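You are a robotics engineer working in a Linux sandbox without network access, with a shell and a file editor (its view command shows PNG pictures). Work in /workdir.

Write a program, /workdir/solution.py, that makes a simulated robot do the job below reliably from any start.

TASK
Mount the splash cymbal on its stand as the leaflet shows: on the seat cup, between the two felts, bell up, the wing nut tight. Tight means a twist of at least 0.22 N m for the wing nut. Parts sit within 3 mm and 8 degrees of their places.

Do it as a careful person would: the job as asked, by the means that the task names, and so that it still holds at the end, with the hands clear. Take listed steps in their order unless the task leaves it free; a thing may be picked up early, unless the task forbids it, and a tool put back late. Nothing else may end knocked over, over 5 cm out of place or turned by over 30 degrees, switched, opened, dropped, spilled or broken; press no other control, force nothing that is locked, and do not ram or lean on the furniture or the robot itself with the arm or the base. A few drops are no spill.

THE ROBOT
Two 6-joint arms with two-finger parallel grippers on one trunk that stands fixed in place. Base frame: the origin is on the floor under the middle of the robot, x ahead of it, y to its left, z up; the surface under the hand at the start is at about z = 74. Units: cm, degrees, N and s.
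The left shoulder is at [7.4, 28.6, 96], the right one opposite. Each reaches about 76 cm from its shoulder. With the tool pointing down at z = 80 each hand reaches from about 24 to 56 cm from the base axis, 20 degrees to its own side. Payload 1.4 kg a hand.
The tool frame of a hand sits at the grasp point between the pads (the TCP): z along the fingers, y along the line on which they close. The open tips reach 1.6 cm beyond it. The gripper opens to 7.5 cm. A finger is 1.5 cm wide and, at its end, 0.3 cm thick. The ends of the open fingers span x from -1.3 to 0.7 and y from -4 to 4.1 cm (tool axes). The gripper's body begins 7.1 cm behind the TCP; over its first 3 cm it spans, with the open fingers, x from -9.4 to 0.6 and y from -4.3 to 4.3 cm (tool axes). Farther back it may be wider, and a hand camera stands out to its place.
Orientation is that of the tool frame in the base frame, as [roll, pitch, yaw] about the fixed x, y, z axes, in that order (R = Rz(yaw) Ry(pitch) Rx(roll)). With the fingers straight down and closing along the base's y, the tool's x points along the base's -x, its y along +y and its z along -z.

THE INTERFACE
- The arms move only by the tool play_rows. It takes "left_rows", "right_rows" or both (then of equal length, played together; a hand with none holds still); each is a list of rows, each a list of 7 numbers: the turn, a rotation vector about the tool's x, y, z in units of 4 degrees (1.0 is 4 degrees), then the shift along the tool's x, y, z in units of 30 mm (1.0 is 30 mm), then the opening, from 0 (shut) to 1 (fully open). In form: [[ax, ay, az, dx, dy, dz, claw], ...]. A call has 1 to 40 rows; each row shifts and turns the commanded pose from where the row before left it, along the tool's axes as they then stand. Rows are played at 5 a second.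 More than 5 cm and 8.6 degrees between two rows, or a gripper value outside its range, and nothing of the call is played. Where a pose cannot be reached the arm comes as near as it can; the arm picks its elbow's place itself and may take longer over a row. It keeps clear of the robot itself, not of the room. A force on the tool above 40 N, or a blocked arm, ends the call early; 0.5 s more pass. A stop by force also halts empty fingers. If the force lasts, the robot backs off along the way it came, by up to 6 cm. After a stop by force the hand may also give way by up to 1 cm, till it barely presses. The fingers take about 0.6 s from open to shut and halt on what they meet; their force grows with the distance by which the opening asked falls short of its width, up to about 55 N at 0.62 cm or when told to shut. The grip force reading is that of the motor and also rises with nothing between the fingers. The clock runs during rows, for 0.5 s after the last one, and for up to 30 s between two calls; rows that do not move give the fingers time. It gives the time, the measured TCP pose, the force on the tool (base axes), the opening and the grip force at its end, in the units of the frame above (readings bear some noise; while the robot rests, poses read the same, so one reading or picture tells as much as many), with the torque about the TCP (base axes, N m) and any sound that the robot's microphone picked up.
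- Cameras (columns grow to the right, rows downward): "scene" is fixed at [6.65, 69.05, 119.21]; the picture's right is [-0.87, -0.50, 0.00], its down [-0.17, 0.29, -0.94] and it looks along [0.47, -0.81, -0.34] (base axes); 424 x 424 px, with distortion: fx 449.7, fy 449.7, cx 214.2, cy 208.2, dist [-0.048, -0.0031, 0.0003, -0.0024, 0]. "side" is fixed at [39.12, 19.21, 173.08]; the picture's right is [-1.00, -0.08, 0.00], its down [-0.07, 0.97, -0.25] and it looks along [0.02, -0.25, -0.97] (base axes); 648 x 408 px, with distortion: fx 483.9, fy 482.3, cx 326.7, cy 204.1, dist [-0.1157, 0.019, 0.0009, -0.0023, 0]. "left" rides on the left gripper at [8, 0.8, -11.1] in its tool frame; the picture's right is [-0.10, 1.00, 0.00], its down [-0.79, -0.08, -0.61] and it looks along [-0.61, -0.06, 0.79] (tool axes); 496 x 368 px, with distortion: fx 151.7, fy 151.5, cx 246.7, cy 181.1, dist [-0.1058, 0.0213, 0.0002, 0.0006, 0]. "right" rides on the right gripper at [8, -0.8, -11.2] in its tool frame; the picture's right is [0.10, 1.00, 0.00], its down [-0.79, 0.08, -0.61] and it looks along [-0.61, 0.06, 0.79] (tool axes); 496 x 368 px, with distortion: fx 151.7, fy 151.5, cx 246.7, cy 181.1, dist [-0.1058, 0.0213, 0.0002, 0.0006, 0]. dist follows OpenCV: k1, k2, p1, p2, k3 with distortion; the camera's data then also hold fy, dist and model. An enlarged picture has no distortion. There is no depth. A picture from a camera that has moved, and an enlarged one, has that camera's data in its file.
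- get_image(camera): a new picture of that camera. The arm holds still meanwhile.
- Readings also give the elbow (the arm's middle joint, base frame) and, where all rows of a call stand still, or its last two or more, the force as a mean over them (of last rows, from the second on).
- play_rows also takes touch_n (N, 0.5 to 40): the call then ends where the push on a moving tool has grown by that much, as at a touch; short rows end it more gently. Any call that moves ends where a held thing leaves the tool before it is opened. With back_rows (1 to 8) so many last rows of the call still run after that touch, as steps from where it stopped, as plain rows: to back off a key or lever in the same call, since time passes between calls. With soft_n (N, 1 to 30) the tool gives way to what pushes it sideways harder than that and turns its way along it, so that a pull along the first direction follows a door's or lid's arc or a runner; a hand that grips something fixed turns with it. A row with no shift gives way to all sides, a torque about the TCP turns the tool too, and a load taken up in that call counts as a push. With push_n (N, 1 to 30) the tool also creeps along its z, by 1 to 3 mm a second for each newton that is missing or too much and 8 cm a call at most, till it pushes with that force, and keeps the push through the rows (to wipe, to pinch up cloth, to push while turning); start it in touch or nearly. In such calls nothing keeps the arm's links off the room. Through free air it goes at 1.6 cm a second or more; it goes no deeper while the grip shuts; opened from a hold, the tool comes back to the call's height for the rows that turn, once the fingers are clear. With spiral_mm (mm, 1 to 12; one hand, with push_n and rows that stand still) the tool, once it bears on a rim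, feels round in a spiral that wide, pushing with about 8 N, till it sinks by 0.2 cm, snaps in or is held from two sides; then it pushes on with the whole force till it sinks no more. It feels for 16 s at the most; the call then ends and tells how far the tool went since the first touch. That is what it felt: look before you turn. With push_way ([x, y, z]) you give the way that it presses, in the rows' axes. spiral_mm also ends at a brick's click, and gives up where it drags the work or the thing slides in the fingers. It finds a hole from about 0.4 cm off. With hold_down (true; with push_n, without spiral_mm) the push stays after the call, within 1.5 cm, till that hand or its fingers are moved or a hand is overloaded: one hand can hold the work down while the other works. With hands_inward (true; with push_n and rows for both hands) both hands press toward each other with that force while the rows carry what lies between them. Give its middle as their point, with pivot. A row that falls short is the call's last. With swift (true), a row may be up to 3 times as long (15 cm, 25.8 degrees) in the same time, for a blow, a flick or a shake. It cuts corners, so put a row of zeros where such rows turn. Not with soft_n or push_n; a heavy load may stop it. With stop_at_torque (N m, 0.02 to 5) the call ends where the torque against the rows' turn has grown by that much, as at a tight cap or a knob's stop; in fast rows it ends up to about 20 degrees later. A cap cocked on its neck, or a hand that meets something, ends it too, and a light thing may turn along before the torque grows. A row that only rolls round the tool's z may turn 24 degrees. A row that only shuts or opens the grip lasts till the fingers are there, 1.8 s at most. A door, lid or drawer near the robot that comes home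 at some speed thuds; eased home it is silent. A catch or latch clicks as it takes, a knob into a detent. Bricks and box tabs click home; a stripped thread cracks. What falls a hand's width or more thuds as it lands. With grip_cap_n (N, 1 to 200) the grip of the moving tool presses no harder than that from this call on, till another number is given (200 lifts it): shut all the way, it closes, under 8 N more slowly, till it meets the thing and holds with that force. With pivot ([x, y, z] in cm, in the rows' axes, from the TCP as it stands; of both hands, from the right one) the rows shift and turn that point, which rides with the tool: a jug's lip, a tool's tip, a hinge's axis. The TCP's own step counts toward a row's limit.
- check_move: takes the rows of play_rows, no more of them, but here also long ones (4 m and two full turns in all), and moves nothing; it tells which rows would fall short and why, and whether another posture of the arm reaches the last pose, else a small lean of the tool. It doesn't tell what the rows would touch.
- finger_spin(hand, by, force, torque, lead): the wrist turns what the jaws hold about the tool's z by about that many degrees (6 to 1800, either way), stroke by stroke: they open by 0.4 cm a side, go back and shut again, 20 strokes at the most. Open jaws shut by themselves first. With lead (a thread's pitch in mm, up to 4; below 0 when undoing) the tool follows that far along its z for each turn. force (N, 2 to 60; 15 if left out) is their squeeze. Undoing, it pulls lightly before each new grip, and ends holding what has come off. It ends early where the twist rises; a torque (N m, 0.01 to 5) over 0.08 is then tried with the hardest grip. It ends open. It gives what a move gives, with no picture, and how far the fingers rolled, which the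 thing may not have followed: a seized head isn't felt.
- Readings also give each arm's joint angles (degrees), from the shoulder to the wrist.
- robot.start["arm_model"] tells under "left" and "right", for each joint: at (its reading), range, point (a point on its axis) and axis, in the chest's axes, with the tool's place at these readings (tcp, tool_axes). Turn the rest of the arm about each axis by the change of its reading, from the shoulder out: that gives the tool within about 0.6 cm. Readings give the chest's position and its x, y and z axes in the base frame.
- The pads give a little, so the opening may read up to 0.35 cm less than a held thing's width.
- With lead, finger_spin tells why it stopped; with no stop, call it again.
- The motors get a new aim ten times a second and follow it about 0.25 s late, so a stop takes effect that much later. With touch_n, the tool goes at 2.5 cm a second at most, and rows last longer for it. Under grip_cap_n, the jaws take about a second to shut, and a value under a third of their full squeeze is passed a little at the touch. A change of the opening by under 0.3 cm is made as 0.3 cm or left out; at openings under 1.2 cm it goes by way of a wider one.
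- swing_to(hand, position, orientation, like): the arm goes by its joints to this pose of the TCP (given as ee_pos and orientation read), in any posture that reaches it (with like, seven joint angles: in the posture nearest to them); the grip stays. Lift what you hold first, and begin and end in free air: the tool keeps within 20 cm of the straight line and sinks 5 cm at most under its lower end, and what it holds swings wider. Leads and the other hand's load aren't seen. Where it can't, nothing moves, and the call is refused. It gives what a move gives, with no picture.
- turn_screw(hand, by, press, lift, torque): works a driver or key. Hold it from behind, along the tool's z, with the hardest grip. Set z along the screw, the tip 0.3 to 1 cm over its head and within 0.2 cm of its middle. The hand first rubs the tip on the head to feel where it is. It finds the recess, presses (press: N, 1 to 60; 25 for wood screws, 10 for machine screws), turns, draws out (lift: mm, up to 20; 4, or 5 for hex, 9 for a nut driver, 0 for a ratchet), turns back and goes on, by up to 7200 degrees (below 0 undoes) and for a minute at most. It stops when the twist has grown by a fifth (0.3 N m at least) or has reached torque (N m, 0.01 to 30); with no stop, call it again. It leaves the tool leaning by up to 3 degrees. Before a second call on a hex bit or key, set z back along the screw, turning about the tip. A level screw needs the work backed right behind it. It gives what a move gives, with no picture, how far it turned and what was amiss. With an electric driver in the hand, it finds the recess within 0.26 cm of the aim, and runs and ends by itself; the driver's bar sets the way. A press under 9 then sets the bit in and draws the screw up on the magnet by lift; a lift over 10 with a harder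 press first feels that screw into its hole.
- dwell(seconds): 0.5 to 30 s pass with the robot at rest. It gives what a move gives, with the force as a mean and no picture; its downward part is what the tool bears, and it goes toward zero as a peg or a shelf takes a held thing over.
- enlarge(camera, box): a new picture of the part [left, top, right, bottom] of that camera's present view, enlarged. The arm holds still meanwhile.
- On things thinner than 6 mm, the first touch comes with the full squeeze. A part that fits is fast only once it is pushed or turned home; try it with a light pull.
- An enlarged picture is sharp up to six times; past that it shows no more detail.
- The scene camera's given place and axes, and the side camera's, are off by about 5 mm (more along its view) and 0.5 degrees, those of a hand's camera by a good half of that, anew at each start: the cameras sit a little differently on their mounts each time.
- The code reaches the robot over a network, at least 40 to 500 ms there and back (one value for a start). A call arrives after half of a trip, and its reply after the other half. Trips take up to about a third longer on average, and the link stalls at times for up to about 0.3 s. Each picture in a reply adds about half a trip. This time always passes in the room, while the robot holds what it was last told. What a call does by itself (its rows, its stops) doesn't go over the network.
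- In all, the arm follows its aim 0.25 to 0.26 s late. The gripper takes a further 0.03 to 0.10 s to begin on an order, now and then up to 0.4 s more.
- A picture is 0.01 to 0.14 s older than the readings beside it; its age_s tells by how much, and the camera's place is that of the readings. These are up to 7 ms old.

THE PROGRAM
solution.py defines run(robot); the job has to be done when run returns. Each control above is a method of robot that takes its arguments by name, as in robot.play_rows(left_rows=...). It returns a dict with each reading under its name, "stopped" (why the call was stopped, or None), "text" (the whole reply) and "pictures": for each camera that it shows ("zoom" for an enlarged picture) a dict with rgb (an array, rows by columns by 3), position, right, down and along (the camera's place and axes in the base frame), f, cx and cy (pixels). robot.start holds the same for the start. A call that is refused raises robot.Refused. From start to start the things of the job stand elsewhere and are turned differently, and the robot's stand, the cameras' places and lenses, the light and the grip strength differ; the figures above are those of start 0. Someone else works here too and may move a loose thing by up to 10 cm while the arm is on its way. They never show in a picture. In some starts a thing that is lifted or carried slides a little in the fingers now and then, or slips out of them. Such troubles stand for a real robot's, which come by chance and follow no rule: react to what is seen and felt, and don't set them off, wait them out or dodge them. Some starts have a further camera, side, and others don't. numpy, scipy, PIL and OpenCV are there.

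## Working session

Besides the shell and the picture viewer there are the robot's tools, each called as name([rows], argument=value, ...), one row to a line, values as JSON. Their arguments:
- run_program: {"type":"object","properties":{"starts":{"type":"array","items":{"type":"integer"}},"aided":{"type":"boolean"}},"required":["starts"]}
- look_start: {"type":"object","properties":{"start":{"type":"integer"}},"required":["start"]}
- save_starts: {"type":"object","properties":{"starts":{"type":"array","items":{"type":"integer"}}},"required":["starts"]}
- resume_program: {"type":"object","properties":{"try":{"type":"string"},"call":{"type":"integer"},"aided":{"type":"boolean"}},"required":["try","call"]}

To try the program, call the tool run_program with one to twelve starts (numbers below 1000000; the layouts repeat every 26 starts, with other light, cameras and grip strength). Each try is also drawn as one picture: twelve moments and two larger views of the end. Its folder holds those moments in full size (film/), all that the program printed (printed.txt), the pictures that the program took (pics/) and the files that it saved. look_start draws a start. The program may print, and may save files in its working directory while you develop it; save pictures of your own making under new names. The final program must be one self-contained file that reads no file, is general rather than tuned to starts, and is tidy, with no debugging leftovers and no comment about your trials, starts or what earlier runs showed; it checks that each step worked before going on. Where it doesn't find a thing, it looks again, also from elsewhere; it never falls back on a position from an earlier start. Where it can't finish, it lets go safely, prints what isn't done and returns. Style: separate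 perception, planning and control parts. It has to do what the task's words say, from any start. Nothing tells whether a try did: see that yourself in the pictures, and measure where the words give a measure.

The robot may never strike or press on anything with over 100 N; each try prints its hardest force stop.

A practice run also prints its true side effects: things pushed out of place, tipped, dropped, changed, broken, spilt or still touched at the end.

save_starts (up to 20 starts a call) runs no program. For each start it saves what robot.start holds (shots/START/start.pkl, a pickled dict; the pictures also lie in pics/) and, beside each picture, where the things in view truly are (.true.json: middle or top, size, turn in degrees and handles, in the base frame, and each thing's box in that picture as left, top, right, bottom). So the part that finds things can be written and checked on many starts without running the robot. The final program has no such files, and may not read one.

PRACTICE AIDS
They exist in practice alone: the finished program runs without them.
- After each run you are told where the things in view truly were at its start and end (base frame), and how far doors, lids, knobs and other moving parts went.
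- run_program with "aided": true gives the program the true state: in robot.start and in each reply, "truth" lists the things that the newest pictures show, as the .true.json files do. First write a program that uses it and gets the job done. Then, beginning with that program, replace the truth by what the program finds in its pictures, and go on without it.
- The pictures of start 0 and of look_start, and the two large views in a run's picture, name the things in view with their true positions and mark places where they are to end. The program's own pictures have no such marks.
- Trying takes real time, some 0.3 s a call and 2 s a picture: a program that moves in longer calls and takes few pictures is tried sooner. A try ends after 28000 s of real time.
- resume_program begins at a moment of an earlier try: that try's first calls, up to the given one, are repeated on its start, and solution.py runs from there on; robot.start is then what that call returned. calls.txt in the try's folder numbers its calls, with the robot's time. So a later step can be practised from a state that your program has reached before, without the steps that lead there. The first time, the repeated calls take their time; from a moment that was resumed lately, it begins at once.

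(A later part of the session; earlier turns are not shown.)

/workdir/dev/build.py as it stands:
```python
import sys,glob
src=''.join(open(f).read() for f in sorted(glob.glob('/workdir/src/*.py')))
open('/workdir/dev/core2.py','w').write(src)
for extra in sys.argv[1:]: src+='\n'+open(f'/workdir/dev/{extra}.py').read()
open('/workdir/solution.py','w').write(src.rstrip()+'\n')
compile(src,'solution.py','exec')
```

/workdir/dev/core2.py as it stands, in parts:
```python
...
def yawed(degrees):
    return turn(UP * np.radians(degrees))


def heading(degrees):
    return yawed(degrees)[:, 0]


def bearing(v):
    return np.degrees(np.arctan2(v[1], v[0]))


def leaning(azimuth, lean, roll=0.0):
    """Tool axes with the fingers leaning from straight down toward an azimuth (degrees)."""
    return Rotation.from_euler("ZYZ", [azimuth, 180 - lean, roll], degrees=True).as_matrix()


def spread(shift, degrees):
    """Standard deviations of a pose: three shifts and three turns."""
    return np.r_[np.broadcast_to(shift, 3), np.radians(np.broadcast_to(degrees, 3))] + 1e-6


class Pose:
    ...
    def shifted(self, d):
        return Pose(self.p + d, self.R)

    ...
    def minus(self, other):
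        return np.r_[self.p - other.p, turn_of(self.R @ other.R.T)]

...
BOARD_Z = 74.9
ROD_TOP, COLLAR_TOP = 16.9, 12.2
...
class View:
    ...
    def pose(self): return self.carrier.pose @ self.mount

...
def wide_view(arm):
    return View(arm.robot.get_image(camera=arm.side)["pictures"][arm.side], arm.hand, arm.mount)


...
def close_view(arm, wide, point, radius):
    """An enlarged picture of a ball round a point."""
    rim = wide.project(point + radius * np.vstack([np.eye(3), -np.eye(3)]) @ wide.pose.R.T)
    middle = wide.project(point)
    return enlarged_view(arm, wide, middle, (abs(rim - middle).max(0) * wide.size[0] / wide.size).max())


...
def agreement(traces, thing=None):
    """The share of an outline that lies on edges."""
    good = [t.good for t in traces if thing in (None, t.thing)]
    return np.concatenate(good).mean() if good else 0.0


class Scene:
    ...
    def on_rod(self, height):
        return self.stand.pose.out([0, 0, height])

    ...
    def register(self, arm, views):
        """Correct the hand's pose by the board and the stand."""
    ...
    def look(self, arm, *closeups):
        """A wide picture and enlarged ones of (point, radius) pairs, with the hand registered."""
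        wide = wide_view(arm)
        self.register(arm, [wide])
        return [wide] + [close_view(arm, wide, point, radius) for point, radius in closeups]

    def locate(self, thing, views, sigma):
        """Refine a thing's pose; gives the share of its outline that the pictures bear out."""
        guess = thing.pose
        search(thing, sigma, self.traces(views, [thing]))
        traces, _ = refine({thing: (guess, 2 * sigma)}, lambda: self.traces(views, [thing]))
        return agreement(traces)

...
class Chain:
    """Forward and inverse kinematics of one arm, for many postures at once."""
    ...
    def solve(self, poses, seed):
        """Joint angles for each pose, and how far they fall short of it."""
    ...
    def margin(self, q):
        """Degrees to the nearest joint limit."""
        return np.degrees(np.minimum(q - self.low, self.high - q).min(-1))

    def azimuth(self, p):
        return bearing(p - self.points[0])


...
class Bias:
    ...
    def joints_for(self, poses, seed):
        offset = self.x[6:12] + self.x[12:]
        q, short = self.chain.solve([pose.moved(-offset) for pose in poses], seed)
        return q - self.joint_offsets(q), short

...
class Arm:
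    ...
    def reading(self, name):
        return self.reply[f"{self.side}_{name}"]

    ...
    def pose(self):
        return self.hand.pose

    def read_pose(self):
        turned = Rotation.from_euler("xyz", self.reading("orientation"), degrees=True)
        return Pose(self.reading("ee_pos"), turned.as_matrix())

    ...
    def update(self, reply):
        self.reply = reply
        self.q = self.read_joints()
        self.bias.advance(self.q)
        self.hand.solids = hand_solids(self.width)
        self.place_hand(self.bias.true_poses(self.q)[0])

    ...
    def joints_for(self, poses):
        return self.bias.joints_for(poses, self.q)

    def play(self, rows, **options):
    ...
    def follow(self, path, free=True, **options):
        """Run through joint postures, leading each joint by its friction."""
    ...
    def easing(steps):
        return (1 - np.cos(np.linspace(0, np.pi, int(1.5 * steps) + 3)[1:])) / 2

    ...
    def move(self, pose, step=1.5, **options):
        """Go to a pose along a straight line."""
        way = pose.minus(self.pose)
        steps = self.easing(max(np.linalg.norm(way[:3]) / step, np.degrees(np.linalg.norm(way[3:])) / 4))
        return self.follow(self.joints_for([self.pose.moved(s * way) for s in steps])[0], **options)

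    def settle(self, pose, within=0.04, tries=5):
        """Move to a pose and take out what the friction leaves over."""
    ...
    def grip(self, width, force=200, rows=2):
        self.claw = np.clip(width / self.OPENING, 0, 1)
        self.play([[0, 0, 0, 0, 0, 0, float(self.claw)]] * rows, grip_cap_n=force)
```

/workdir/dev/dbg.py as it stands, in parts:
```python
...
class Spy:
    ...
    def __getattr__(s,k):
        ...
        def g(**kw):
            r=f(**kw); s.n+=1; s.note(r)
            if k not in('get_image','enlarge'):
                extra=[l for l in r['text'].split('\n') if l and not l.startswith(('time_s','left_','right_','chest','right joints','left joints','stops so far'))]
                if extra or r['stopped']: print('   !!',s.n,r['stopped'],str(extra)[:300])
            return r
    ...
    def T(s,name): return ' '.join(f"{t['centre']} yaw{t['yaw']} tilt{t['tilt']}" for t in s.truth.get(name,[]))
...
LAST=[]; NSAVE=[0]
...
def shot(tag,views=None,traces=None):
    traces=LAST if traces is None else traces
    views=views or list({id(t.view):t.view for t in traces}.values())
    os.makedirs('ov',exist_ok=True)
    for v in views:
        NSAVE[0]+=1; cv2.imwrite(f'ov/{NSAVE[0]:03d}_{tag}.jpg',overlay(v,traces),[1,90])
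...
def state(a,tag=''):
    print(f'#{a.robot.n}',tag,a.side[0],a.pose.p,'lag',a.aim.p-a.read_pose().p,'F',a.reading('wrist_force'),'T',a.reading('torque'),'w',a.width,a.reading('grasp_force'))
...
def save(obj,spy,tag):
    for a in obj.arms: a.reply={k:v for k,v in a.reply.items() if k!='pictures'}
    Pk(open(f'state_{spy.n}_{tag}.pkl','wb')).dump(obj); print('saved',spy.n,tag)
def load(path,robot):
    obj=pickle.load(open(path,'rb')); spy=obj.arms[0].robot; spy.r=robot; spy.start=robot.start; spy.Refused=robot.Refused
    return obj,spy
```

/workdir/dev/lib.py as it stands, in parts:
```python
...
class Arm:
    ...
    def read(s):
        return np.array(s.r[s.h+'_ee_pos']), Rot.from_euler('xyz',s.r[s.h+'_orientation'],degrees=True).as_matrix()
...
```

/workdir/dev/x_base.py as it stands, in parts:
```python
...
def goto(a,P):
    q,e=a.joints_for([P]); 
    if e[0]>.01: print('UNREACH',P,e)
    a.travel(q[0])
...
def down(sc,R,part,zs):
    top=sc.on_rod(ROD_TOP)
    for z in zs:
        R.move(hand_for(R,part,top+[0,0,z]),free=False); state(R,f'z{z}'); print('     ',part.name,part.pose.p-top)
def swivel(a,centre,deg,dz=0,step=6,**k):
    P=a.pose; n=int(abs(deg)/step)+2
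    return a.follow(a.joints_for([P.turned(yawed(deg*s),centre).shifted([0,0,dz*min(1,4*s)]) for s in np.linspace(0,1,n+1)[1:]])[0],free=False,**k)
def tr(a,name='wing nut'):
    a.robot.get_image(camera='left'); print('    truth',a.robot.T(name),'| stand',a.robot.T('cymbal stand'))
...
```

View /workdir/pics/m.png

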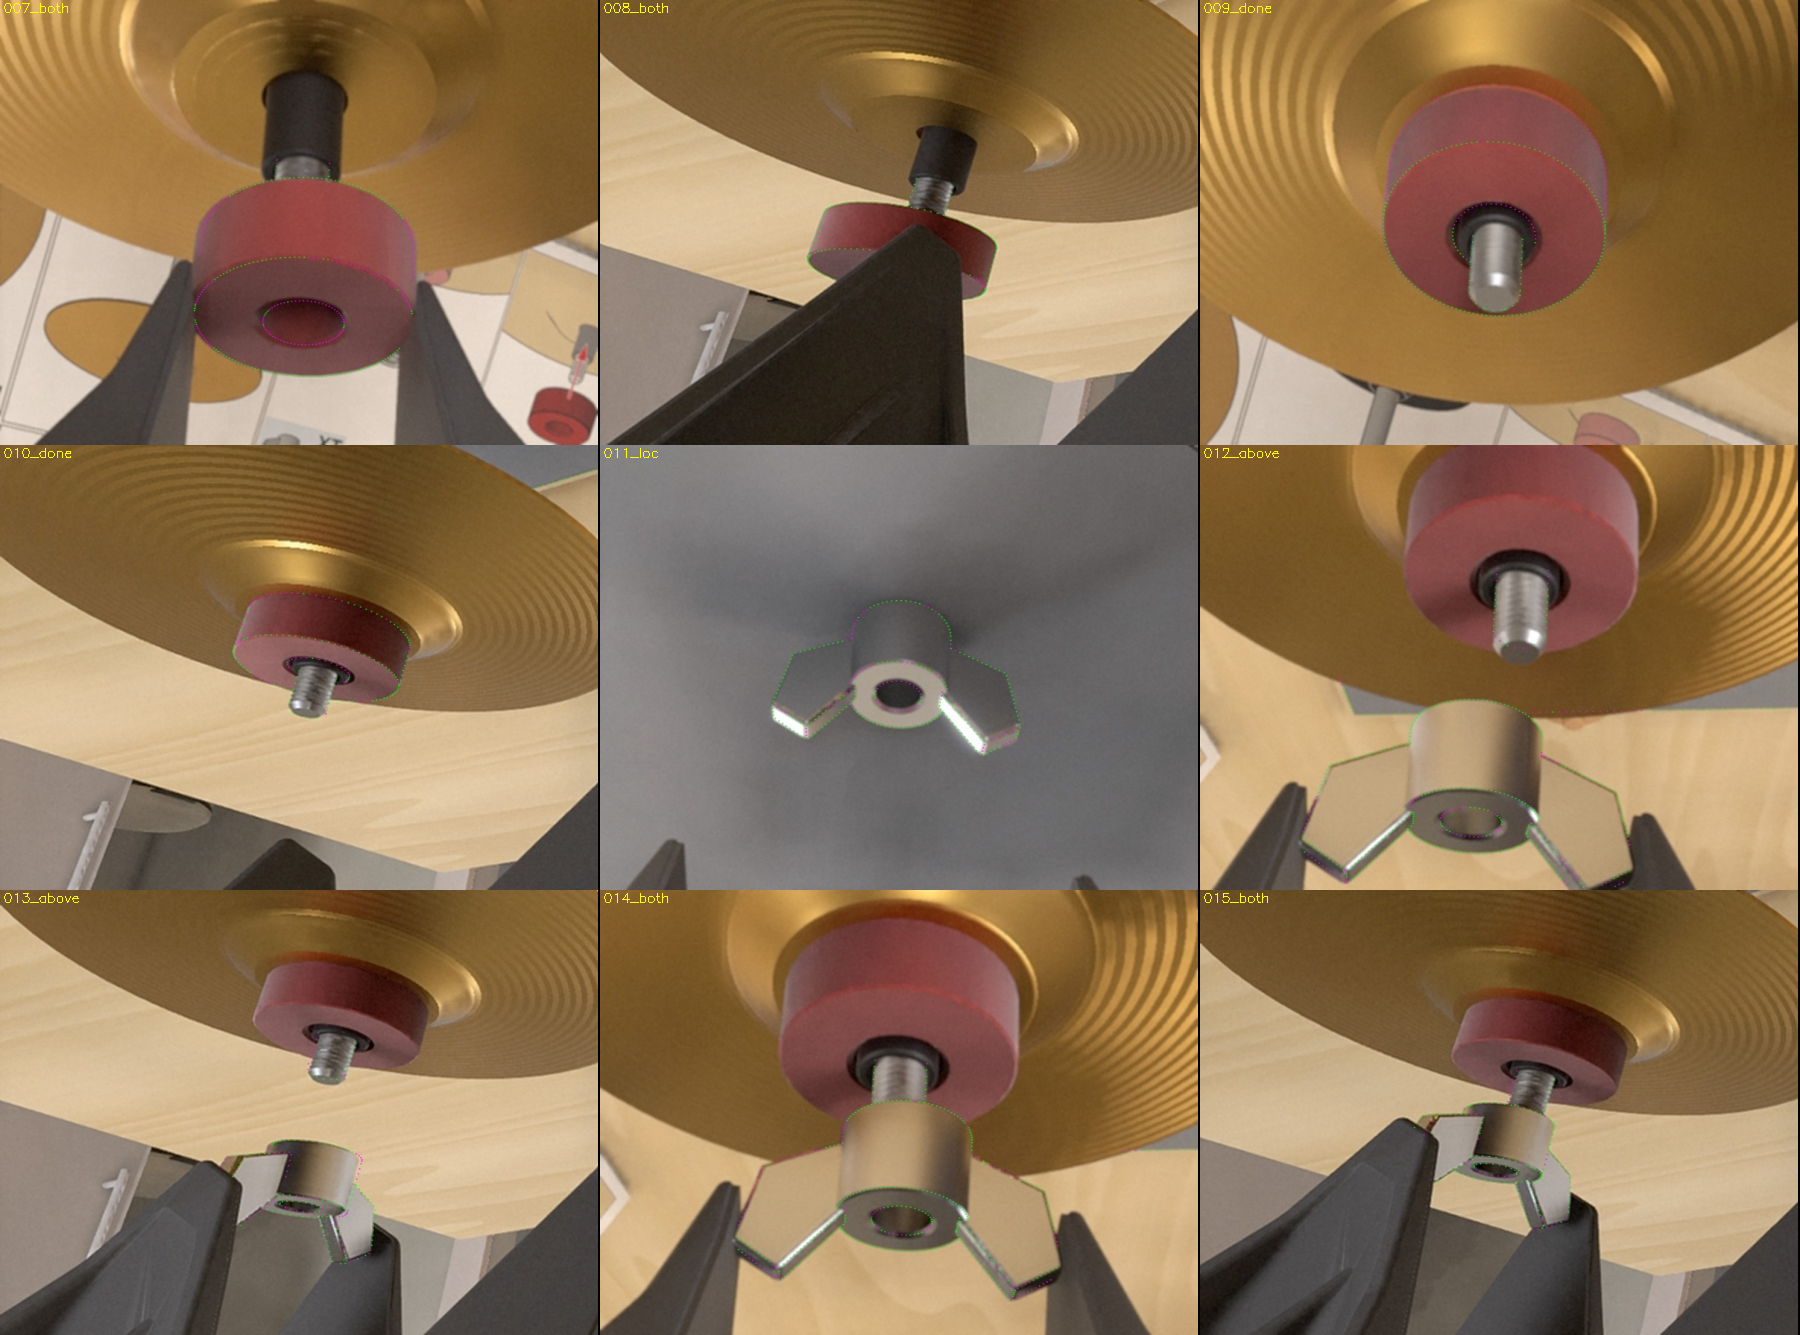

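```bash
cd /workdir; sed -i "s/'right joints','left joints','stops so far'/'right joints','left joints','stops so far'/" dev/dbg.py
cat > dev/x_turn.py <<'E'
def see_nut(sc,R,n):
    w=wide_view(R); sc.register(R,[w]); v=close_view(R,w,n.pose.p+[0,0,.6],2.8)
    ag=sc.locate(n,[v],spread([.2,.2,.1],[1,1,8])); return ag,v
def stroke(sc,R,n,k,**opt):
    def grasp(az): Rm=leaning(az,33); return Pose(n.pose.p+[0,0,1.4]-Rm@[0,0,1.],Rm)
    yaw=bearing(n.pose.R[:,0]); az=85.
    off=(yaw-az+45)%180-45   # 0 hub, 90 tips
    az+= (off-np.clip(off,-15,15)) if off<45 else (off-90-np.clip(off-90,-4,4))
    if az>92: az=92 if az<100 else az-90
    a0=bearing(R.pose.R[:,2]); P=R.pose; G=grasp(az)
    path=[grasp(a0+(az-a0)*s) for s in R.easing(abs(az-a0)/8)]
    R.follow(R.joints_for(path)[0])
    p0=n.pose; ag,v=see_nut(sc,R,n); shot('nut',[v]); R.settle(grasp(az),.15,2)
    d=n.pose.p-sc.on_rod(0); y=bearing(n.pose.R[:,0])
    R.grip(0,40,2); R.load=n; w=R.width; T0=R.reading('torque'); F0=R.reading('wrist_force')
    r=swivel(R,n.pose.p,-min(90,az+15),**opt)
    print(f"#{R.robot.n} k{k} ag {ag:.2f} nut {d} yaw {y:.0f} dy {np.degrees(n.pose.minus(p0)[5]):.0f} az {az:.0f}->{bearing(R.pose.R[:,2]):.0f} w {w} T {T0[2]} {R.reading('torque')} F {F0} {R.reading('wrist_force')} {r}")
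    print('        ',R.robot.T('wing nut'),'|',R.robot.T('cymbal stand'),'|',R.robot.T('splash cymbal'))
    R.load=None; R.grip(7.5); n.pose=Pose(n.pose.p,yawed(bearing(n.pose.R[:,0])))
    return R.reading('torque')[2]
def run(robot):
    sc,spy=load('/workdir/runs/015_start0/state_255_nutabove.pkl',robot); R,L=sc.arms; top=sc.on_rod(ROD_TOP); n=sc.nut
    down(sc,R,n,(-.1,-.5,-.9)); swivel(R,n.pose.p,-90); state(R,'turned'); print(n.pose.p-top); tr(R)
    R.load=None; R.grip(7.5); tr(R); n.pose=Pose(top-[0,0,.3],yawed(bearing(n.pose.R[:,0])))
    for k in range(30):
        stroke(sc,R,n,k)
        if k%2: save(sc,spy,f'k{k}')
        if n.pose.p[2]-sc.on_rod(0)[2]<15.8: break
    save(sc,spy,'end')
E
python3 dev/build.py dbg x_base x_turn
```

```text
(no output)
```

resume_program(try="015_start0", call=255, aided=true)

```text
start 0: the program ran to its end; ended at 813 s after 217 calls; force stops 0; side effects: none; picture: runs/016_start0/film.png
truly, at the start (base frame, cm): seat cup middle [40.5, -15.5, 76.7], turned -90.0 degrees; cymbal felt middle [50.0, -15.5, 75.5], turned -90.0 degrees; splash cymbal middle [45.0, 15.0, 80.4], turned -90.0 degrees; cymbal felt middle [47.8, -22.2, 75.5], turned -54.0 degrees; wing nut middle [40.0, -24.0, 76.1], turned -65.0 degrees; cymbal stand middle [45.0, -3.0, 83.3], turned -90.0 degrees; grey parts board middle [45.0, -3.0, 77.8], turned -90.0 degrees
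truly, at the end (base frame, cm): seat cup middle [43.4, -2.2, 88.9], turned 158.0 degrees; cymbal felt middle [43.4, -2.2, 90.0], turned 166.0 degrees; splash cymbal middle [43.4, -2.2, 88.7], turned 148.0 degrees; wing nut middle [43.4, -2.1, 91.9], turned -153.0 degrees; cymbal stand middle [43.4, -2.1, 83.3], turned 156.0 degrees; grey parts board middle [45.2, -3.0, 77.8], turned -90.0 degrees; leaflet middle [72.9, 7.7, 87.3], turned -91.0 degrees
1.8 T 0.01 [-0.06, 0.18, 0.44] F [-0.2, 0.0, 0.2] [-0.3, -1.6, -0.3] None
         [44.3, -2.8, 91.9] yaw-147.0 tilt0 | [44.3, -2.8, 83.3] yaw168.0 tilt0 | [44.3, -2.9, 88.7] yaw160.0 tilt0
#439 k25 ag 0.58 nut [-0.87  0.23 15.95] yaw -164 dy -74 az 89->4 w 2.69 T -0.16 [-0.02, 0.08, 0.31] F [-3.3, -2.4, -1.0] [-2.9, -3.2, 1.1] None
         [43.3, -2.1, 91.9] yaw-154.0 tilt0 | [43.3, -2.1, 83.3] yaw154.0 tilt0 | [43.2, -2.2, 88.7] yaw147.0 tilt0
saved 440 k25
   !! 447 stopped in row 2 (right hand): the held thing left the tool; the commanded pose is now the measured one ['stopped in row 2 (right hand): the held thing left the tool; the commanded pose is now the measured one']
#447 k26 ag 0.36 nut [-1.91  0.91 15.95] yaw 113 dy -6 az 92->84 w 4.22 T -0.02 [0.07, -0.38, -0.18] F [-1.1, -1.7, 0.6] [-0.5, 0.2, 0.4] stopped in row 2 (right hand): the held thing left the tool; the commanded pose is now the measured one
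         [43.4, -2.1, 91.9] yaw-145.0 tilt0 | [43.4, -2.1, 83.3] yaw156.0 tilt0 | [43.4, -2.2, 88.7] yaw148.0 tilt0
   !! 455 stopped in row 5 (right hand): the held thing left the tool; the commanded pose is now the measured one ['stopped in row 5 (right hand): the held thing left the tool; the commanded pose is now the measured one']
#455 k27 ag 0.26 nut [-2.51  0.49 16.06] yaw 101 dy -27 az 88->61 w 2.69 T -0.12 [0.01, 0.12, 0.05] F [-1.1, -0.1, 0.4] [2.3, -0.4, 0.8] stopped in row 5 (right hand): the held thing left the tool; the commanded pose is now the measured one
         [43.4, -2.1, 91.9] yaw-119.0 tilt0 | [43.4, -2.1, 83.3] yaw156.0 tilt0 | [43.4, -2.2, 88.7] yaw148.0 tilt0
saved 456 k27
   !! 463 stopped in row 12 (right hand): the held thing left the tool; the commanded pose is now the measured one ['stopped in row 12 (right hand): the held thing left the tool; the commanded pose is now the measured one']
#463 k28 ag 0.20 nut [-1.85  0.65 16.66] yaw 64 dy -73 az 85->25 w 1.66 T -0.01 [0.02, -0.01, 0.02] F [-0.8, 0.2, 0.4] [0.4, 0.1, 0.0] stopped in row 12 (right hand): the held thing left the tool; the commanded pose is now the measured one
         [43.4, -2.1, 91.9] yaw-153.0 tilt0 | [43.4, -2.1, 83.3] yaw156.0 tilt0 | [43.4, -2.2, 88.7] yaw148.0 tilt0
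#471 k29 ag 0.17 nut [-1.74  0.91 17.15] yaw 8 dy -85 az 89->-3 w 0.0 T 0.02 [0.01, -0.01, 0.0] F [2.1, 0.5, 1.0] [-1.7, -2.9, -0.6] None
         [43.4, -2.1, 91.9] yaw-153.0 tilt0 | [43.4, -2.1, 83.3] yaw156.0 tilt0 | [43.4, -2.2, 88.7] yaw148.0 tilt0
saved 472 k29
saved 472 end
```

```bash
cd /workdir; cut -c1-220 runs/016_start0/printed.txt | grep -v saved
```

```text
#256 z-0.1 r [44.79 -3.63 94.81] lag [0.05 0.14 0.64] F [3.0, -0.1, 0.0] T [0.0, 0.0, 0.04] w 4.49 21.2
      nut [-0.12  0.    0.2 ]
#257 z-0.5 r [44.91 -3.53 94.73] lag [-0.06  0.02 -0.88] F [1.4, 0.2, 4.7] T [-0.03, 0.05, -0.06] w 4.49 21.5
      nut [0.02 0.1  0.12]
#258 z-0.9 r [44.84 -3.4  94.49] lag [ 0.01 -0.13 -1.05] F [1.2, 0.3, 1.7] T [0.02, 0.06, -0.02] w 4.49 21.8
      nut [-0.06  0.25 -0.11]
#259 turned r [44.55 -2.92 94.31] lag [-0.24  0.57  0.26] F [-0.8, -2.0, -3.1] T [0.04, 0.09, 0.08] w 4.49 21.3
[ 0.2  -0.01 -0.3 ]
    truth [45.2, -3.0, 92.6] yaw-100.0 tilt0 | stand [45.2, -3.0, 83.3] yaw-90.0 tilt0
    truth [45.2, -3.0, 92.6] yaw-100.0 tilt0 | stand [45.2, -3.0, 83.3] yaw-90.0 tilt0
#268 k0 ag 0.72 nut [-0.03  0.13 16.67] yaw -99 dy -88 az 85->-4 w 1.78 T 0.02 [-0.06, 0.06, 0.02] F [-2.2, 0.0, 0.5] [-1.2, -1.6, 0.2] None
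         [45.2, -3.0, 92.6] yaw170.0 tilt0 | [45.2, -3.0, 83.3] yaw-90.0 tilt0 | [45.2, -3.0, 88.7] yaw-98.0 tilt0
#275 k1 ag 0.74 nut [-0.03  0.11 16.64] yaw 170 dy -91 az 85->-4 w 4.46 T 0.07 [0.26, -0.15, 0.07] F [-1.0, -1.1, 0.4] [-3.5, -4.2, 0.2] None
         [45.2, -3.0, 92.5] yaw80.0 tilt0 | [45.2, -3.0, 83.3] yaw-90.0 tilt0 | [45.2, -3.0, 88.7] yaw-98.0 tilt0
#282 k2 ag 0.70 nut [-0.03 -0.01 16.65] yaw 81 dy -88 az 85->-4 w 1.78 T 0.0 [-0.03, 0.01, 0.04] F [-1.7, -0.9, 0.4] [-2.7, -1.1, 0.1] None
         [45.2, -3.0, 92.5] yaw-10.0 tilt0 | [45.2, -3.0, 83.3] yaw-90.0 tilt0 | [45.2, -3.0, 88.7] yaw-98.0 tilt0
#289 k3 ag 0.72 nut [-0.03  0.02 16.61] yaw -10 dy -91 az 85->-3 w 4.46 T -0.02 [0.03, 0.01, 0.07] F [0.3, 0.1, 0.2] [-1.0, -1.0, 0.1] None
         [45.2, -3.0, 92.5] yaw-99.0 tilt0 | [45.2, -3.0, 83.3] yaw-90.0 tilt0 | [45.2, -3.0, 88.7] yaw-98.0 tilt0
#295 k4 ag 0.70 nut [-0.03  0.12 16.54] yaw -98 dy -88 az 85->-4 w 1.8 T -0.01 [0.07, -0.03, 0.06] F [-0.9, -0.1, 0.3] [-0.2, -1.4, 0.0] None
         [45.2, -3.0, 92.5] yaw171.0 tilt0 | [45.2, -3.0, 83.3] yaw-90.0 tilt0 | [45.2, -3.0, 88.7] yaw-98.0 tilt0
#302 k5 ag 0.70 nut [-0.03  0.06 16.53] yaw 171 dy -91 az 85->-5 w 4.46 T -0.03 [0.21, -0.12, 0.04] F [-2.1, 0.5, 0.6] [-3.4, -3.6, 0.5] None
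         [45.2, -3.0, 92.4] yaw81.0 tilt0 | [45.2, -3.0, 83.3] yaw-90.0 tilt0 | [45.2, -3.0, 88.7] yaw-98.0 tilt0
#309 k6 ag 0.74 nut [-0.05  0.07 16.48] yaw 82 dy -89 az 85->-5 w 1.8 T -0.01 [0.08, 0.03, 0.04] F [-0.3, -0.5, -0.1] [1.1, -1.9, -0.1] None
         [45.2, -3.0, 92.4] yaw-9.0 tilt0 | [45.2, -3.0, 83.3] yaw-90.0 tilt0 | [45.2, -3.0, 88.7] yaw-98.0 tilt0
#316 k7 ag 0.74 nut [-0.05  0.01 16.48] yaw -4 dy -86 az 85->-4 w 4.46 T -0.01 [0.07, -0.03, 0.04] F [-1.6, -1.0, -0.1] [-2.1, -2.5, 0.1] None
         [45.2, -3.0, 92.4] yaw-99.0 tilt0 | [45.2, -3.0, 83.3] yaw-90.0 tilt0 | [45.2, -3.0, 88.7] yaw-98.0 tilt0
#323 k8 ag 0.71 nut [-0.05  0.07 16.42] yaw -97 dy -93 az 85->-5 w 1.8 T -0.02 [0.07, -0.05, 0.04] F [-1.4, -0.4, 0.4] [-0.9, -1.1, 0.4] None
         [45.2, -3.0, 92.3] yaw171.0 tilt0 | [45.2, -3.0, 83.3] yaw-90.0 tilt0 | [45.2, -3.0, 88.7] yaw-98.0 tilt0
#329 k9 ag 0.76 nut [-0.    0.02 16.42] yaw 172 dy -91 az 85->-5 w 4.46 T 0.0 [0.11, 0.02, 0.08] F [-0.6, -0.6, 0.5] [1.0, -0.1, -1.2] None
         [45.2, -3.0, 92.3] yaw81.0 tilt0 | [45.2, -3.0, 83.3] yaw-90.0 tilt0 | [45.2, -3.0, 88.7] yaw-98.0 tilt0
#336 k10 ag 0.73 nut [-0.04  0.07 16.35] yaw 83 dy -89 az 85->-4 w 1.8 T 0.02 [0.01, 0.08, 0.08] F [-2.4, 0.0, 0.0] [-1.1, -2.0, -0.2] None
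         [45.2, -3.0, 92.3] yaw-9.0 tilt0 | [45.2, -3.0, 83.3] yaw-90.0 tilt0 | [45.2, -3.0, 88.7] yaw-98.0 tilt0
#344 k11 ag 0.73 nut [-0.02  0.01 16.37] yaw -5 dy -87 az 85->-5 w 4.46 T 0.0 [-0.01, 0.0, 0.04] F [1.7, 1.2, 0.0] [-2.4, -1.7, 0.8] None
         [45.2, -3.0, 92.2] yaw-98.0 tilt0 | [45.2, -3.0, 83.3] yaw-90.0 tilt0 | [45.2, -3.0, 88.7] yaw-98.0 tilt0
#352 k12 ag 0.71 nut [-0.02  0.04 16.31] yaw -97 dy -92 az 85->-5 w 1.78 T 0.01 [0.12, -0.03, 0.05] F [0.0, 0.1, 0.6] [-2.1, -1.9, -0.1] None
         [45.2, -3.0, 92.2] yaw172.0 tilt0 | [45.2, -3.0, 83.3] yaw-90.0 tilt0 | [45.2, -3.0, 88.7] yaw-98.0 tilt0
#358 k13 ag 0.72 nut [-0.02 -0.01 16.32] yaw 176 dy -87 az 85->-4 w 4.46 T -0.01 [0.01, -0.05, 0.09] F [-2.2, -1.2, 0.1] [-1.8, -1.6, 0.0] None
         [45.2, -3.0, 92.2] yaw82.0 tilt0 | [45.2, -3.0, 83.3] yaw-90.0 tilt0 | [45.3, -3.0, 88.7] yaw-98.0 tilt0
#364 k14 ag 0.74 nut [-0.03  0.07 16.24] yaw 84 dy -92 az 85->-4 w 1.8 T -0.01 [-0.01, 0.01, 0.1] F [-1.8, -0.9, -0.5] [0.6, -1.0, 0.1] None
         [45.2, -3.0, 92.1] yaw-7.0 tilt0 | [45.2, -3.0, 83.3] yaw-90.0 tilt0 | [45.3, -3.0, 88.7] yaw-98.0 tilt0
#371 k15 ag 0.73 nut [-0.02 -0.05 16.25] yaw -2 dy -86 az 85->-3 w 4.46 T -0.06 [0.07, -0.02, 0.05] F [-0.8, -0.3, 1.3] [-1.6, -1.5, -0.5] None
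         [45.2, -3.0, 92.1] yaw-97.0 tilt0 | [45.2, -3.0, 83.3] yaw-90.0 tilt0 | [45.3, -3.0, 88.7] yaw-98.0 tilt0
#378 k16 ag 0.71 nut [-0.01  0.06 16.17] yaw -97 dy -95 az 85->-3 w 1.8 T 0.03 [0.01, 0.03, 0.04] F [-2.9, 0.0, 0.0] [-1.4, -1.4, 0.2] None
         [45.2, -3.0, 92.1] yaw173.0 tilt0 | [45.2, -3.0, 83.3] yaw-90.0 tilt0 | [45.3, -3.0, 88.7] yaw-98.0 tilt0
#385 k17 ag 0.73 nut [-0.01 -0.05 16.2 ] yaw 177 dy -85 az 85->-4 w 4.46 T -0.03 [-0.01, 0.1, 0.05] F [1.1, 0.4, 0.2] [-3.2, -1.5, 0.3] None
         [45.2, -3.0, 92.1] yaw84.0 tilt0 | [45.2, -3.0, 83.3] yaw-90.0 tilt0 | [45.3, -3.0, 88.7] yaw-98.0 tilt0
#391 k18 ag 0.68 nut [ 0.01  0.02 16.13] yaw 83 dy -94 az 85->-4 w 1.78 T 0.01 [0.07, 0.02, 0.06] F [0.2, -0.6, -0.3] [-2.9, -1.4, -0.5] None
         [45.2, -3.0, 92.0] yaw-7.0 tilt0 | [45.2, -3.0, 83.3] yaw-90.0 tilt0 | [45.3, -3.0, 88.7] yaw-98.0 tilt0
#398 k19 ag 0.72 nut [-0.03 -0.08 16.17] yaw -5 dy -87 az 85->-5 w 4.49 T -0.02 [0.0, 0.01, 0.08] F [0.8, 1.8, 0.2] [-1.2, -1.9, -0.4] None
         [45.2, -3.0, 92.0] yaw-97.0 tilt0 | [45.2, -3.0, 83.3] yaw-90.0 tilt0 | [45.3, -3.0, 88.7] yaw-98.0 tilt0
#405 k20 ag 0.66 nut [-0.    0.02 16.06] yaw -97 dy -92 az 85->-4 w 1.8 T 0.0 [-0.03, 0.06, 0.05] F [-1.0, -1.0, 0.7] [-0.7, -1.6, -0.2] None
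         [45.2, -3.0, 92.0] yaw174.0 tilt0 | [45.2, -3.0, 83.3] yaw-90.0 tilt0 | [45.3, -3.0, 88.7] yaw-98.0 tilt0
#411 k21 ag 0.74 nut [-0.02 -0.06 16.07] yaw 178 dy -85 az 85->-4 w 4.46 T -0.02 [0.08, -0.03, 0.02] F [-3.1, 0.1, 0.2] [0.1, -0.1, 0.1] None
         [45.2, -3.0, 91.9] yaw84.0 tilt0 | [45.2, -3.0, 83.3] yaw-90.0 tilt0 | [45.3, -3.0, 88.7] yaw-98.0 tilt0
#418 k22 ag 0.71 nut [ 0.01  0.03 15.99] yaw 84 dy -94 az 85->-4 w 1.8 T 0.04 [-0.1, 0.12, 0.07] F [-0.3, -1.1, 1.1] [-0.7, -0.8, 0.1] None
         [45.2, -3.0, 91.9] yaw-5.0 tilt0 | [45.2, -3.0, 83.3] yaw-90.0 tilt0 | [45.3, -3.0, 88.7] yaw-98.0 tilt0
#424 k23 ag 0.70 nut [-0.01 -0.04 16.03] yaw -7 dy -88 az 85->-2 w 4.46 T -0.01 [-0.08, 0.05, 0.34] F [-1.2, 0.4, -0.7] [-1.8, -2.7, 0.2] None
         [44.8, -2.7, 91.9] yaw-91.0 tilt0 | [44.8, -2.7, 83.3] yaw-137.0 tilt0 | [44.9, -2.8, 88.7] yaw-145.0 tilt0
#432 k24 ag 0.72 nut [-0.31  0.04 15.95] yaw -90 dy -83 az 85->-4 w 1.8 T 0.01 [-0.06, 0.18, 0.44] F [-0.2, 0.0, 0.2] [-0.3, -1.6, -0.3] None
         [44.3, -2.8, 91.9] yaw-147.0 tilt0 | [44.3, -2.8, 83.3] yaw168.0 tilt0 | [44.3, -2.9, 88.7] yaw160.0 tilt0
#439 k25 ag 0.58 nut [-0.87  0.23 15.95] yaw -164 dy -74 az 89->4 w 2.69 T -0.16 [-0.02, 0.08, 0.31] F [-3.3, -2.4, -1.0] [-2.9, -3.2, 1.1] None
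         [43.3, -2.1, 91.9] yaw-154.0 tilt0 | [43.3, -2.1, 83.3] yaw154.0 tilt0 | [43.2, -2.2, 88.7] yaw147.0 tilt0
   !! 447 stopped in row 2 (right hand): the held thing left the tool; the commanded pose is now the measured one ['stopped in row 2 (right hand): the held thing left the tool; the commanded pose is now the measured one'
#447 k26 ag 0.36 nut [-1.91  0.91 15.95] yaw 113 dy -6 az 92->84 w 4.22 T -0.02 [0.07, -0.38, -0.18] F [-1.1, -1.7, 0.6] [-0.5, 0.2, 0.4] stopped in row 2 (right hand): the held thing left the tool; the commanded pose is
         [43.4, -2.1, 91.9] yaw-145.0 tilt0 | [43.4, -2.1, 83.3] yaw156.0 tilt0 | [43.4, -2.2, 88.7] yaw148.0 tilt0
   !! 455 stopped in row 5 (right hand): the held thing left the tool; the commanded pose is now the measured one ['stopped in row 5 (right hand): the held thing left the tool; the commanded pose is now the measured one'
#455 k27 ag 0.26 nut [-2.51  0.49 16.06] yaw 101 dy -27 az 88->61 w 2.69 T -0.12 [0.01, 0.12, 0.05] F [-1.1, -0.1, 0.4] [2.3, -0.4, 0.8] stopped in row 5 (right hand): the held thing left the tool; the commanded pose is 
         [43.4, -2.1, 91.9] yaw-119.0 tilt0 | [43.4, -2.1, 83.3] yaw156.0 tilt0 | [43.4, -2.2, 88.7] yaw148.0 tilt0
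   !! 463 stopped in row 12 (right hand): the held thing left the tool; the commanded pose is now the measured one ['stopped in row 12 (right hand): the held thing left the tool; the commanded pose is now the measured on
#463 k28 ag 0.20 nut [-1.85  0.65 16.66] yaw 64 dy -73 az 85->25 w 1.66 T -0.01 [0.02, -0.01, 0.02] F [-0.8, 0.2, 0.4] [0.4, 0.1, 0.0] stopped in row 12 (right hand): the held thing left the tool; the commanded pose is n
         [43.4, -2.1, 91.9] yaw-153.0 tilt0 | [43.4, -2.1, 83.3] yaw156.0 tilt0 | [43.4, -2.2, 88.7] yaw148.0 tilt0
#471 k29 ag 0.17 nut [-1.74  0.91 17.15] yaw 8 dy -85 az 89->-3 w 0.0 T 0.02 [0.01, -0.01, 0.0] F [2.1, 0.5, 1.0] [-1.7, -2.9, -0.6] None
         [43.4, -2.1, 91.9] yaw-153.0 tilt0 | [43.4, -2.1, 83.3] yaw156.0 tilt0 | [43.4, -2.2, 88.7] yaw148.0 tilt0
```

```bash
cd /workdir; ls runs/016_start0 | grep state | tail -8; cat > dev/holdreach.py <<'E'
from core2 import *; import pickle
np.set_printoptions(precision=0,suppress=True,linewidth=220)
st=pickle.load(open('../shots/1/start.pkl','rb')); L=Chain(st,'left'); Rr=Chain(st,'right')
print(np.degrees(L.low),np.degrees(L.high)); print(np.degrees(Rr.low),np.degrees(Rr.high))
for S in [(45,-3),(50,-8),(50,7),(40,7),(40,-8)]:
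  print(S,L.azimuth(np.array([*S,0])))
  for roll in (90,-90):
   for lean in (50,58):
    AZ=np.arange(-80,11,10)
    poses=[]
    for az in AZ:
        R=leaning(az,lean,roll); poses.append(Pose(np.array([*S,BOARD_Z+1.3])-4.8*heading(az)-R@[0,0,1.6],R))
    q,e=L.solve(poses,np.radians([20,60,80,0,90,roll*-1]))
    q2,e2=L.solve(poses,np.radians([20,60,80,0,90,roll*1])); b=e2<e; q[b]=q2[b]; e=np.minimum(e,e2)
    print('  ',roll,lean,np.where(e<.01,L.margin(q),-e),np.degrees(q[4]))
E
cd dev; python3 holdreach.py
```

```text
state_386_k17.pkl
state_399_k19.pkl
state_412_k21.pkl
state_425_k23.pkl
state_440_k25.pkl
state_456_k27.pkl
state_472_end.pkl
state_472_k29.pkl
[-148.  -88.    2.  -88.    2. -118.] [173. 118. 175.  88. 178. 118.]
[-148.  -88.    2.  -88.    2. -118.] [173. 118. 175.  88. 178. 118.]
(45, -3) -40.22979560228431
   90 50 [-5.  0. 12. 23. 33. 43. 51. 52. 46. 41.] [ 48.  39. 135. -44.  96. -85.]
   90 58 [-4.  3. 14. 24. 26. 32. 43. 46. 39. 33.] [ 48.  45. 139. -62.  97. -85.]
   -90 50 [ 46.  52.  51.  43.  33.  23.  12.  -0.  -5. -11.] [ 33.  39. 136. -44.  84.  85.]
   -90 58 [ 39.  47.  42.  32.  26.  23.  14.   3.  -4. -10.] [ 32.  45. 139. -62.  83.  86.]
(50, -8) -40.809575595465276
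   90 50 [-4.  2. 13. 23. 33. 42. 52. 54. 47. 42.] [ 48.  46. 117. -32.  96. -85.]
   90 58 [-2.  5. 15. 24. 32. 40. 49. 48. 40. 34.] [ 48.  50. 121. -49.  97. -86.]
   -90 50 [ 48.  55.  51.  41.  31.  22.  12.   0.  -4. -10.] [ 35.  46. 117. -33.  86.  87.]
   -90 58 [41. 50. 48. 39. 31. 23. 14.  4. -3. -9.] [ 35.  50. 122. -49.  85.  87.]
(50, 7) -27.584161464319855
   90 50 [-12.  -6.  -1.   9.  20.  31.  39.  45.  54.  47.] [ 28.  37. 141. -48.  81. -98.]
   90 58 [-12.  -5.  -0.  11.  21.  22.  28.  37.  48.  40.] [ 27.  44. 144. -66.  79. -97.]
   -90 50 [40. 44. 50. 49. 42. 36. 25. 15.  3. -4.] [ 13.  39. 133. -39.  70.  72.]
   -90 58 [32. 37. 44. 43. 32. 24. 22. 16.  5. -3.] [ 12.  45. 137. -56.  66.  74.]
(40, 7) -34.06519152120244
   90 50 [-11.  -5.   2.  14.  14.  17.  23.  31.  41.  41.] [ 40.  34. 161. -65.  90. -90.]
   90 58 [-10.  -4.   5.   2.   0.   7.  19.  28.  38.  33.] [ 40.  47. 163. -88.  90. -90.]
   -90 50 [ 41.  43.  33.  24.  18.  15.  14.   5.  -4. -10.] [ 19.  33. 157. -58.  74.  76.]
   -90 58 [33. 37. 30. 22.  9.  1.  1.  7. -3. -9.] [ 17.  44. 159. -79.  71.  77.]
(40, -8) -48.17734307354011
   90 50 [-1. 10. 21. 31. 41. 49. 54. 47. 42. 39.] [ 60.  40. 132. -40. 105. -77.]
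   90 58 [ 1. 12. 22. 25. 31. 40. 48. 40. 34. 31.] [ 61.  45. 136. -57. 108. -78.]
   -90 50 [ 51.  52.  45.  35.  25.  14.   2.  -4.  -9. -15.] [ 45.  38. 137. -46.  94.  93.]
   -90 58 [ 45.  44.  34.  27.  24.  16.   5.  -3.  -9. -15.] [ 45.  45. 141. -64.  95.  93.]
```

```bash
cd /workdir; python3 - <<'E'
s=open('dev/x_turn.py').read()
s=s[:s.index('def run')]+'''
def run(robot):
    sc,spy=load('/workdir/runs/016_start0/state_412_k21.pkl',robot); R,L=sc.arms; top=sc.on_rod(ROD_TOP); n=sc.nut
    az=L.chain.azimuth(top)+15; Rm=leaning(az,52,90); G=Pose(sc.on_rod(1.3)-4.6*heading(az)-Rm@[0,0,1.6],Rm)
    L.grip(0); L.move(L.pose.shifted([-6,0,0])); goto(L,G.shifted(-7*heading(az)+[0,0,5])); state(L,'near'); v=sc.look(L); print(agreement(LAST)); shot('hold',v)
    L.move(G.shifted([0,0,1.5])); v=sc.look(L); shot('hold',v); L.settle(G.shifted([0,0,.5]),.15); state(L,'above')
    r=L.play([[0,0,0,0,0,0,0.]]*10,push_n=15,push_way=[float(x) for x in -L.read_pose().R[2]],hold_down=True); state(L,'press'); print(L.reply['text'][:600]); print(L.pose.p-G.p); tr(R)
    save(sc,spy,'held')
    stroke(sc,R,n,22); L.update(R.reply); state(L,'press')
    def grasp(az): Rm=leaning(az,33); return Pose(n.pose.p+[0,0,1.4]-Rm@[0,0,1.],Rm)
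    R.follow(R.joints_for([grasp(-5+90*s) for s in R.easing(11)])[0]); print(see_nut(sc,R,n)[0]); R.settle(grasp(85),.15,2); R.grip(0,200,2); R.load=n
    save(sc,spy,'gripped')
    for k in range(12):
        swivel(R,n.pose.p,-8,step=2); R.play([[0]*6+[0.]]*2); L.update(R.reply)
        print(f"#{spy.n} az {bearing(R.pose.R[:,2]):.0f} aim {bearing(R.aim.R[:,2])-bearing(R.read_pose().R[:,2]):.1f} T {R.reading('torque')} F {R.reading('wrist_force')} w {R.width} LF {L.reading('wrist_force')}",spy.T('wing nut'),'|',spy.T('cymbal stand'))
'''
open('dev/x_turn2.py','w').write(s)
E
python3 dev/build.py dbg x_base x_turn2
```

```text
(no output)
```

resume_program(try="016_start0", call=412, aided=true)

```text
start 0: the program ran to its end; ended at 785 s after 50 calls; force stops 0; side effects: splash board is still touched; splash nut is still touched; splash cymbal is still touched; picture: runs/017_start0/film.png
truly, at the start (base frame, cm): seat cup middle [40.5, -15.5, 76.7], turned -90.0 degrees; cymbal felt middle [50.0, -15.5, 75.5], turned -90.0 degrees; splash cymbal middle [45.0, 15.0, 80.4], turned -90.0 degrees; cymbal felt middle [47.8, -22.2, 75.5], turned -54.0 degrees; wing nut middle [40.0, -24.0, 76.1], turned -65.0 degrees; cymbal stand middle [45.0, -3.0, 83.3], turned -90.0 degrees; grey parts board middle [45.0, -3.0, 77.8], turned -90.0 degrees
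truly, at the end (base frame, cm): seat cup middle [43.8, -3.0, 88.9], turned -117.0 degrees; cymbal felt middle [43.9, -3.0, 90.0], turned -104.0 degrees; splash cymbal middle [43.9, -3.0, 88.7], turned -122.0 degrees; wing nut middle [43.8, -2.9, 91.9], turned -75.0 degrees; cymbal stand middle [43.8, -2.9, 83.3], turned -119.0 degrees; grey parts board middle [45.2, -3.0, 77.8], turned -90.0 degrees; leaflet middle [72.9, 7.7, 87.3], turned -91.0 degrees
.03, 0.04, 0.03]
right_width: 7.46
right_grasp_force: 0.2
right_joint angles:
[-5.16  4.98 -0.4 ]
    truth [45.2, -3.0, 91.9] yaw84.0 tilt0 | stand [45.2, -3.0, 83.3] yaw-90.0 tilt0
saved 425 held
#431 k22 ag 0.74 nut [-0.02  0.09 15.99] yaw 84 dy -94 az 85->-4 w 1.8 T -0.05 [0.02, 0.08, 0.07] F [-1.1, 1.1, 0.8] [-0.7, -1.2, 0.3] None
         [45.2, -3.0, 91.9] yaw-5.0 tilt0 | [45.2, -3.0, 83.3] yaw-90.0 tilt0 | [45.3, -3.0, 88.7] yaw-98.0 tilt0
#432 press l [36.36  3.11 76.66] lag [-12.4    4.96 -22.74] F [0.2, -0.2, 7.3] T [-0.02, -0.04, 0.02] w 0.0 42.4
0.738255033557047
saved 438 gripped
#440 az 78 aim -2.6 T [-0.02, 0.05, 0.05] F [2.0, 1.0, -0.7] w 4.46 LF [-0.6, -0.1, 8.1] [45.2, -3.0, 91.9] yaw-12.0 tilt0 | [45.2, -3.0, 83.3] yaw-90.0 tilt0
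#442 az 71 aim -2.1 T [0.04, 0.18, 0.1] F [2.9, 1.4, -0.6] w 4.46 LF [-0.6, -0.8, 6.9] [45.2, -3.0, 91.9] yaw-19.0 tilt0 | [45.2, -3.0, 83.3] yaw-90.0 tilt0
#444 az 65 aim -2.6 T [0.01, 0.05, 0.16] F [3.0, 0.4, -0.4] w 4.46 LF [-0.9, 0.4, 7.6] [45.2, -3.0, 91.9] yaw-26.0 tilt0 | [45.2, -3.0, 83.3] yaw-90.0 tilt0
#446 az 58 aim -2.5 T [-0.02, 0.0, 0.24] F [3.3, 0.8, -0.2] w 4.46 LF [0.1, 0.6, 8.1] [45.2, -3.0, 91.9] yaw-32.0 tilt0 | [45.2, -3.0, 83.3] yaw-90.0 tilt0
#448 az 52 aim -2.4 T [0.01, 0.02, 0.24] F [2.8, 0.7, 0.0] w 4.46 LF [-0.1, 0.4, 7.8] [45.1, -3.1, 91.9] yaw-38.0 tilt0 | [45.1, -3.1, 83.3] yaw-92.0 tilt0
#450 az 46 aim -2.2 T [0.07, 0.06, 0.25] F [2.7, 0.5, -0.3] w 4.46 LF [-0.4, -0.1, 8.0] [44.9, -3.2, 91.9] yaw-44.0 tilt0 | [44.9, -3.2, 83.3] yaw-96.0 tilt0
#452 az 40 aim -2.4 T [0.03, 0.0, 0.39] F [0.8, -0.8, -0.7] w 4.46 LF [0.0, 0.5, 6.9] [44.7, -3.2, 91.9] yaw-50.0 tilt0 | [44.7, -3.2, 83.3] yaw-99.0 tilt0
#454 az 35 aim -2.5 T [-0.06, 0.04, 0.33] F [2.4, 1.6, 0.2] w 4.46 LF [-1.2, -0.1, 7.5] [44.4, -3.2, 91.9] yaw-55.0 tilt0 | [44.4, -3.2, 83.3] yaw-103.0 tilt0
#456 az 29 aim -2.6 T [-0.02, -0.08, 0.3] F [-1.3, -1.6, -0.4] w 4.46 LF [0.5, 0.3, 7.0] [44.2, -3.1, 91.9] yaw-60.0 tilt0 | [44.2, -3.1, 83.3] yaw-107.0 tilt0
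#458 az 24 aim -2.8 T [-0.1, -0.06, 0.34] F [-2.3, -1.3, 0.3] w 4.46 LF [-0.7, 0.0, 6.4] [44.0, -3.1, 91.9] yaw-65.0 tilt0 | [44.0, -3.1, 83.3] yaw-111.0 tilt0
#460 az 19 aim -2.9 T [-0.09, -0.03, 0.38] F [-1.5, -1.0, 0.6] w 4.46 LF [-0.5, 0.0, 7.8] [43.8, -3.0, 91.9] yaw-70.0 tilt0 | [43.8, -3.0, 83.3] yaw-115.0 tilt0
#462 az 14 aim -2.6 T [0.06, 0.02, 0.38] F [-1.4, -1.5, 0.2] w 4.46 LF [-1.1, -0.1, 8.8] [43.8, -2.9, 91.9] yaw-75.0 tilt0 | [43.8, -2.9, 83.3] yaw-119.0 tilt0
```

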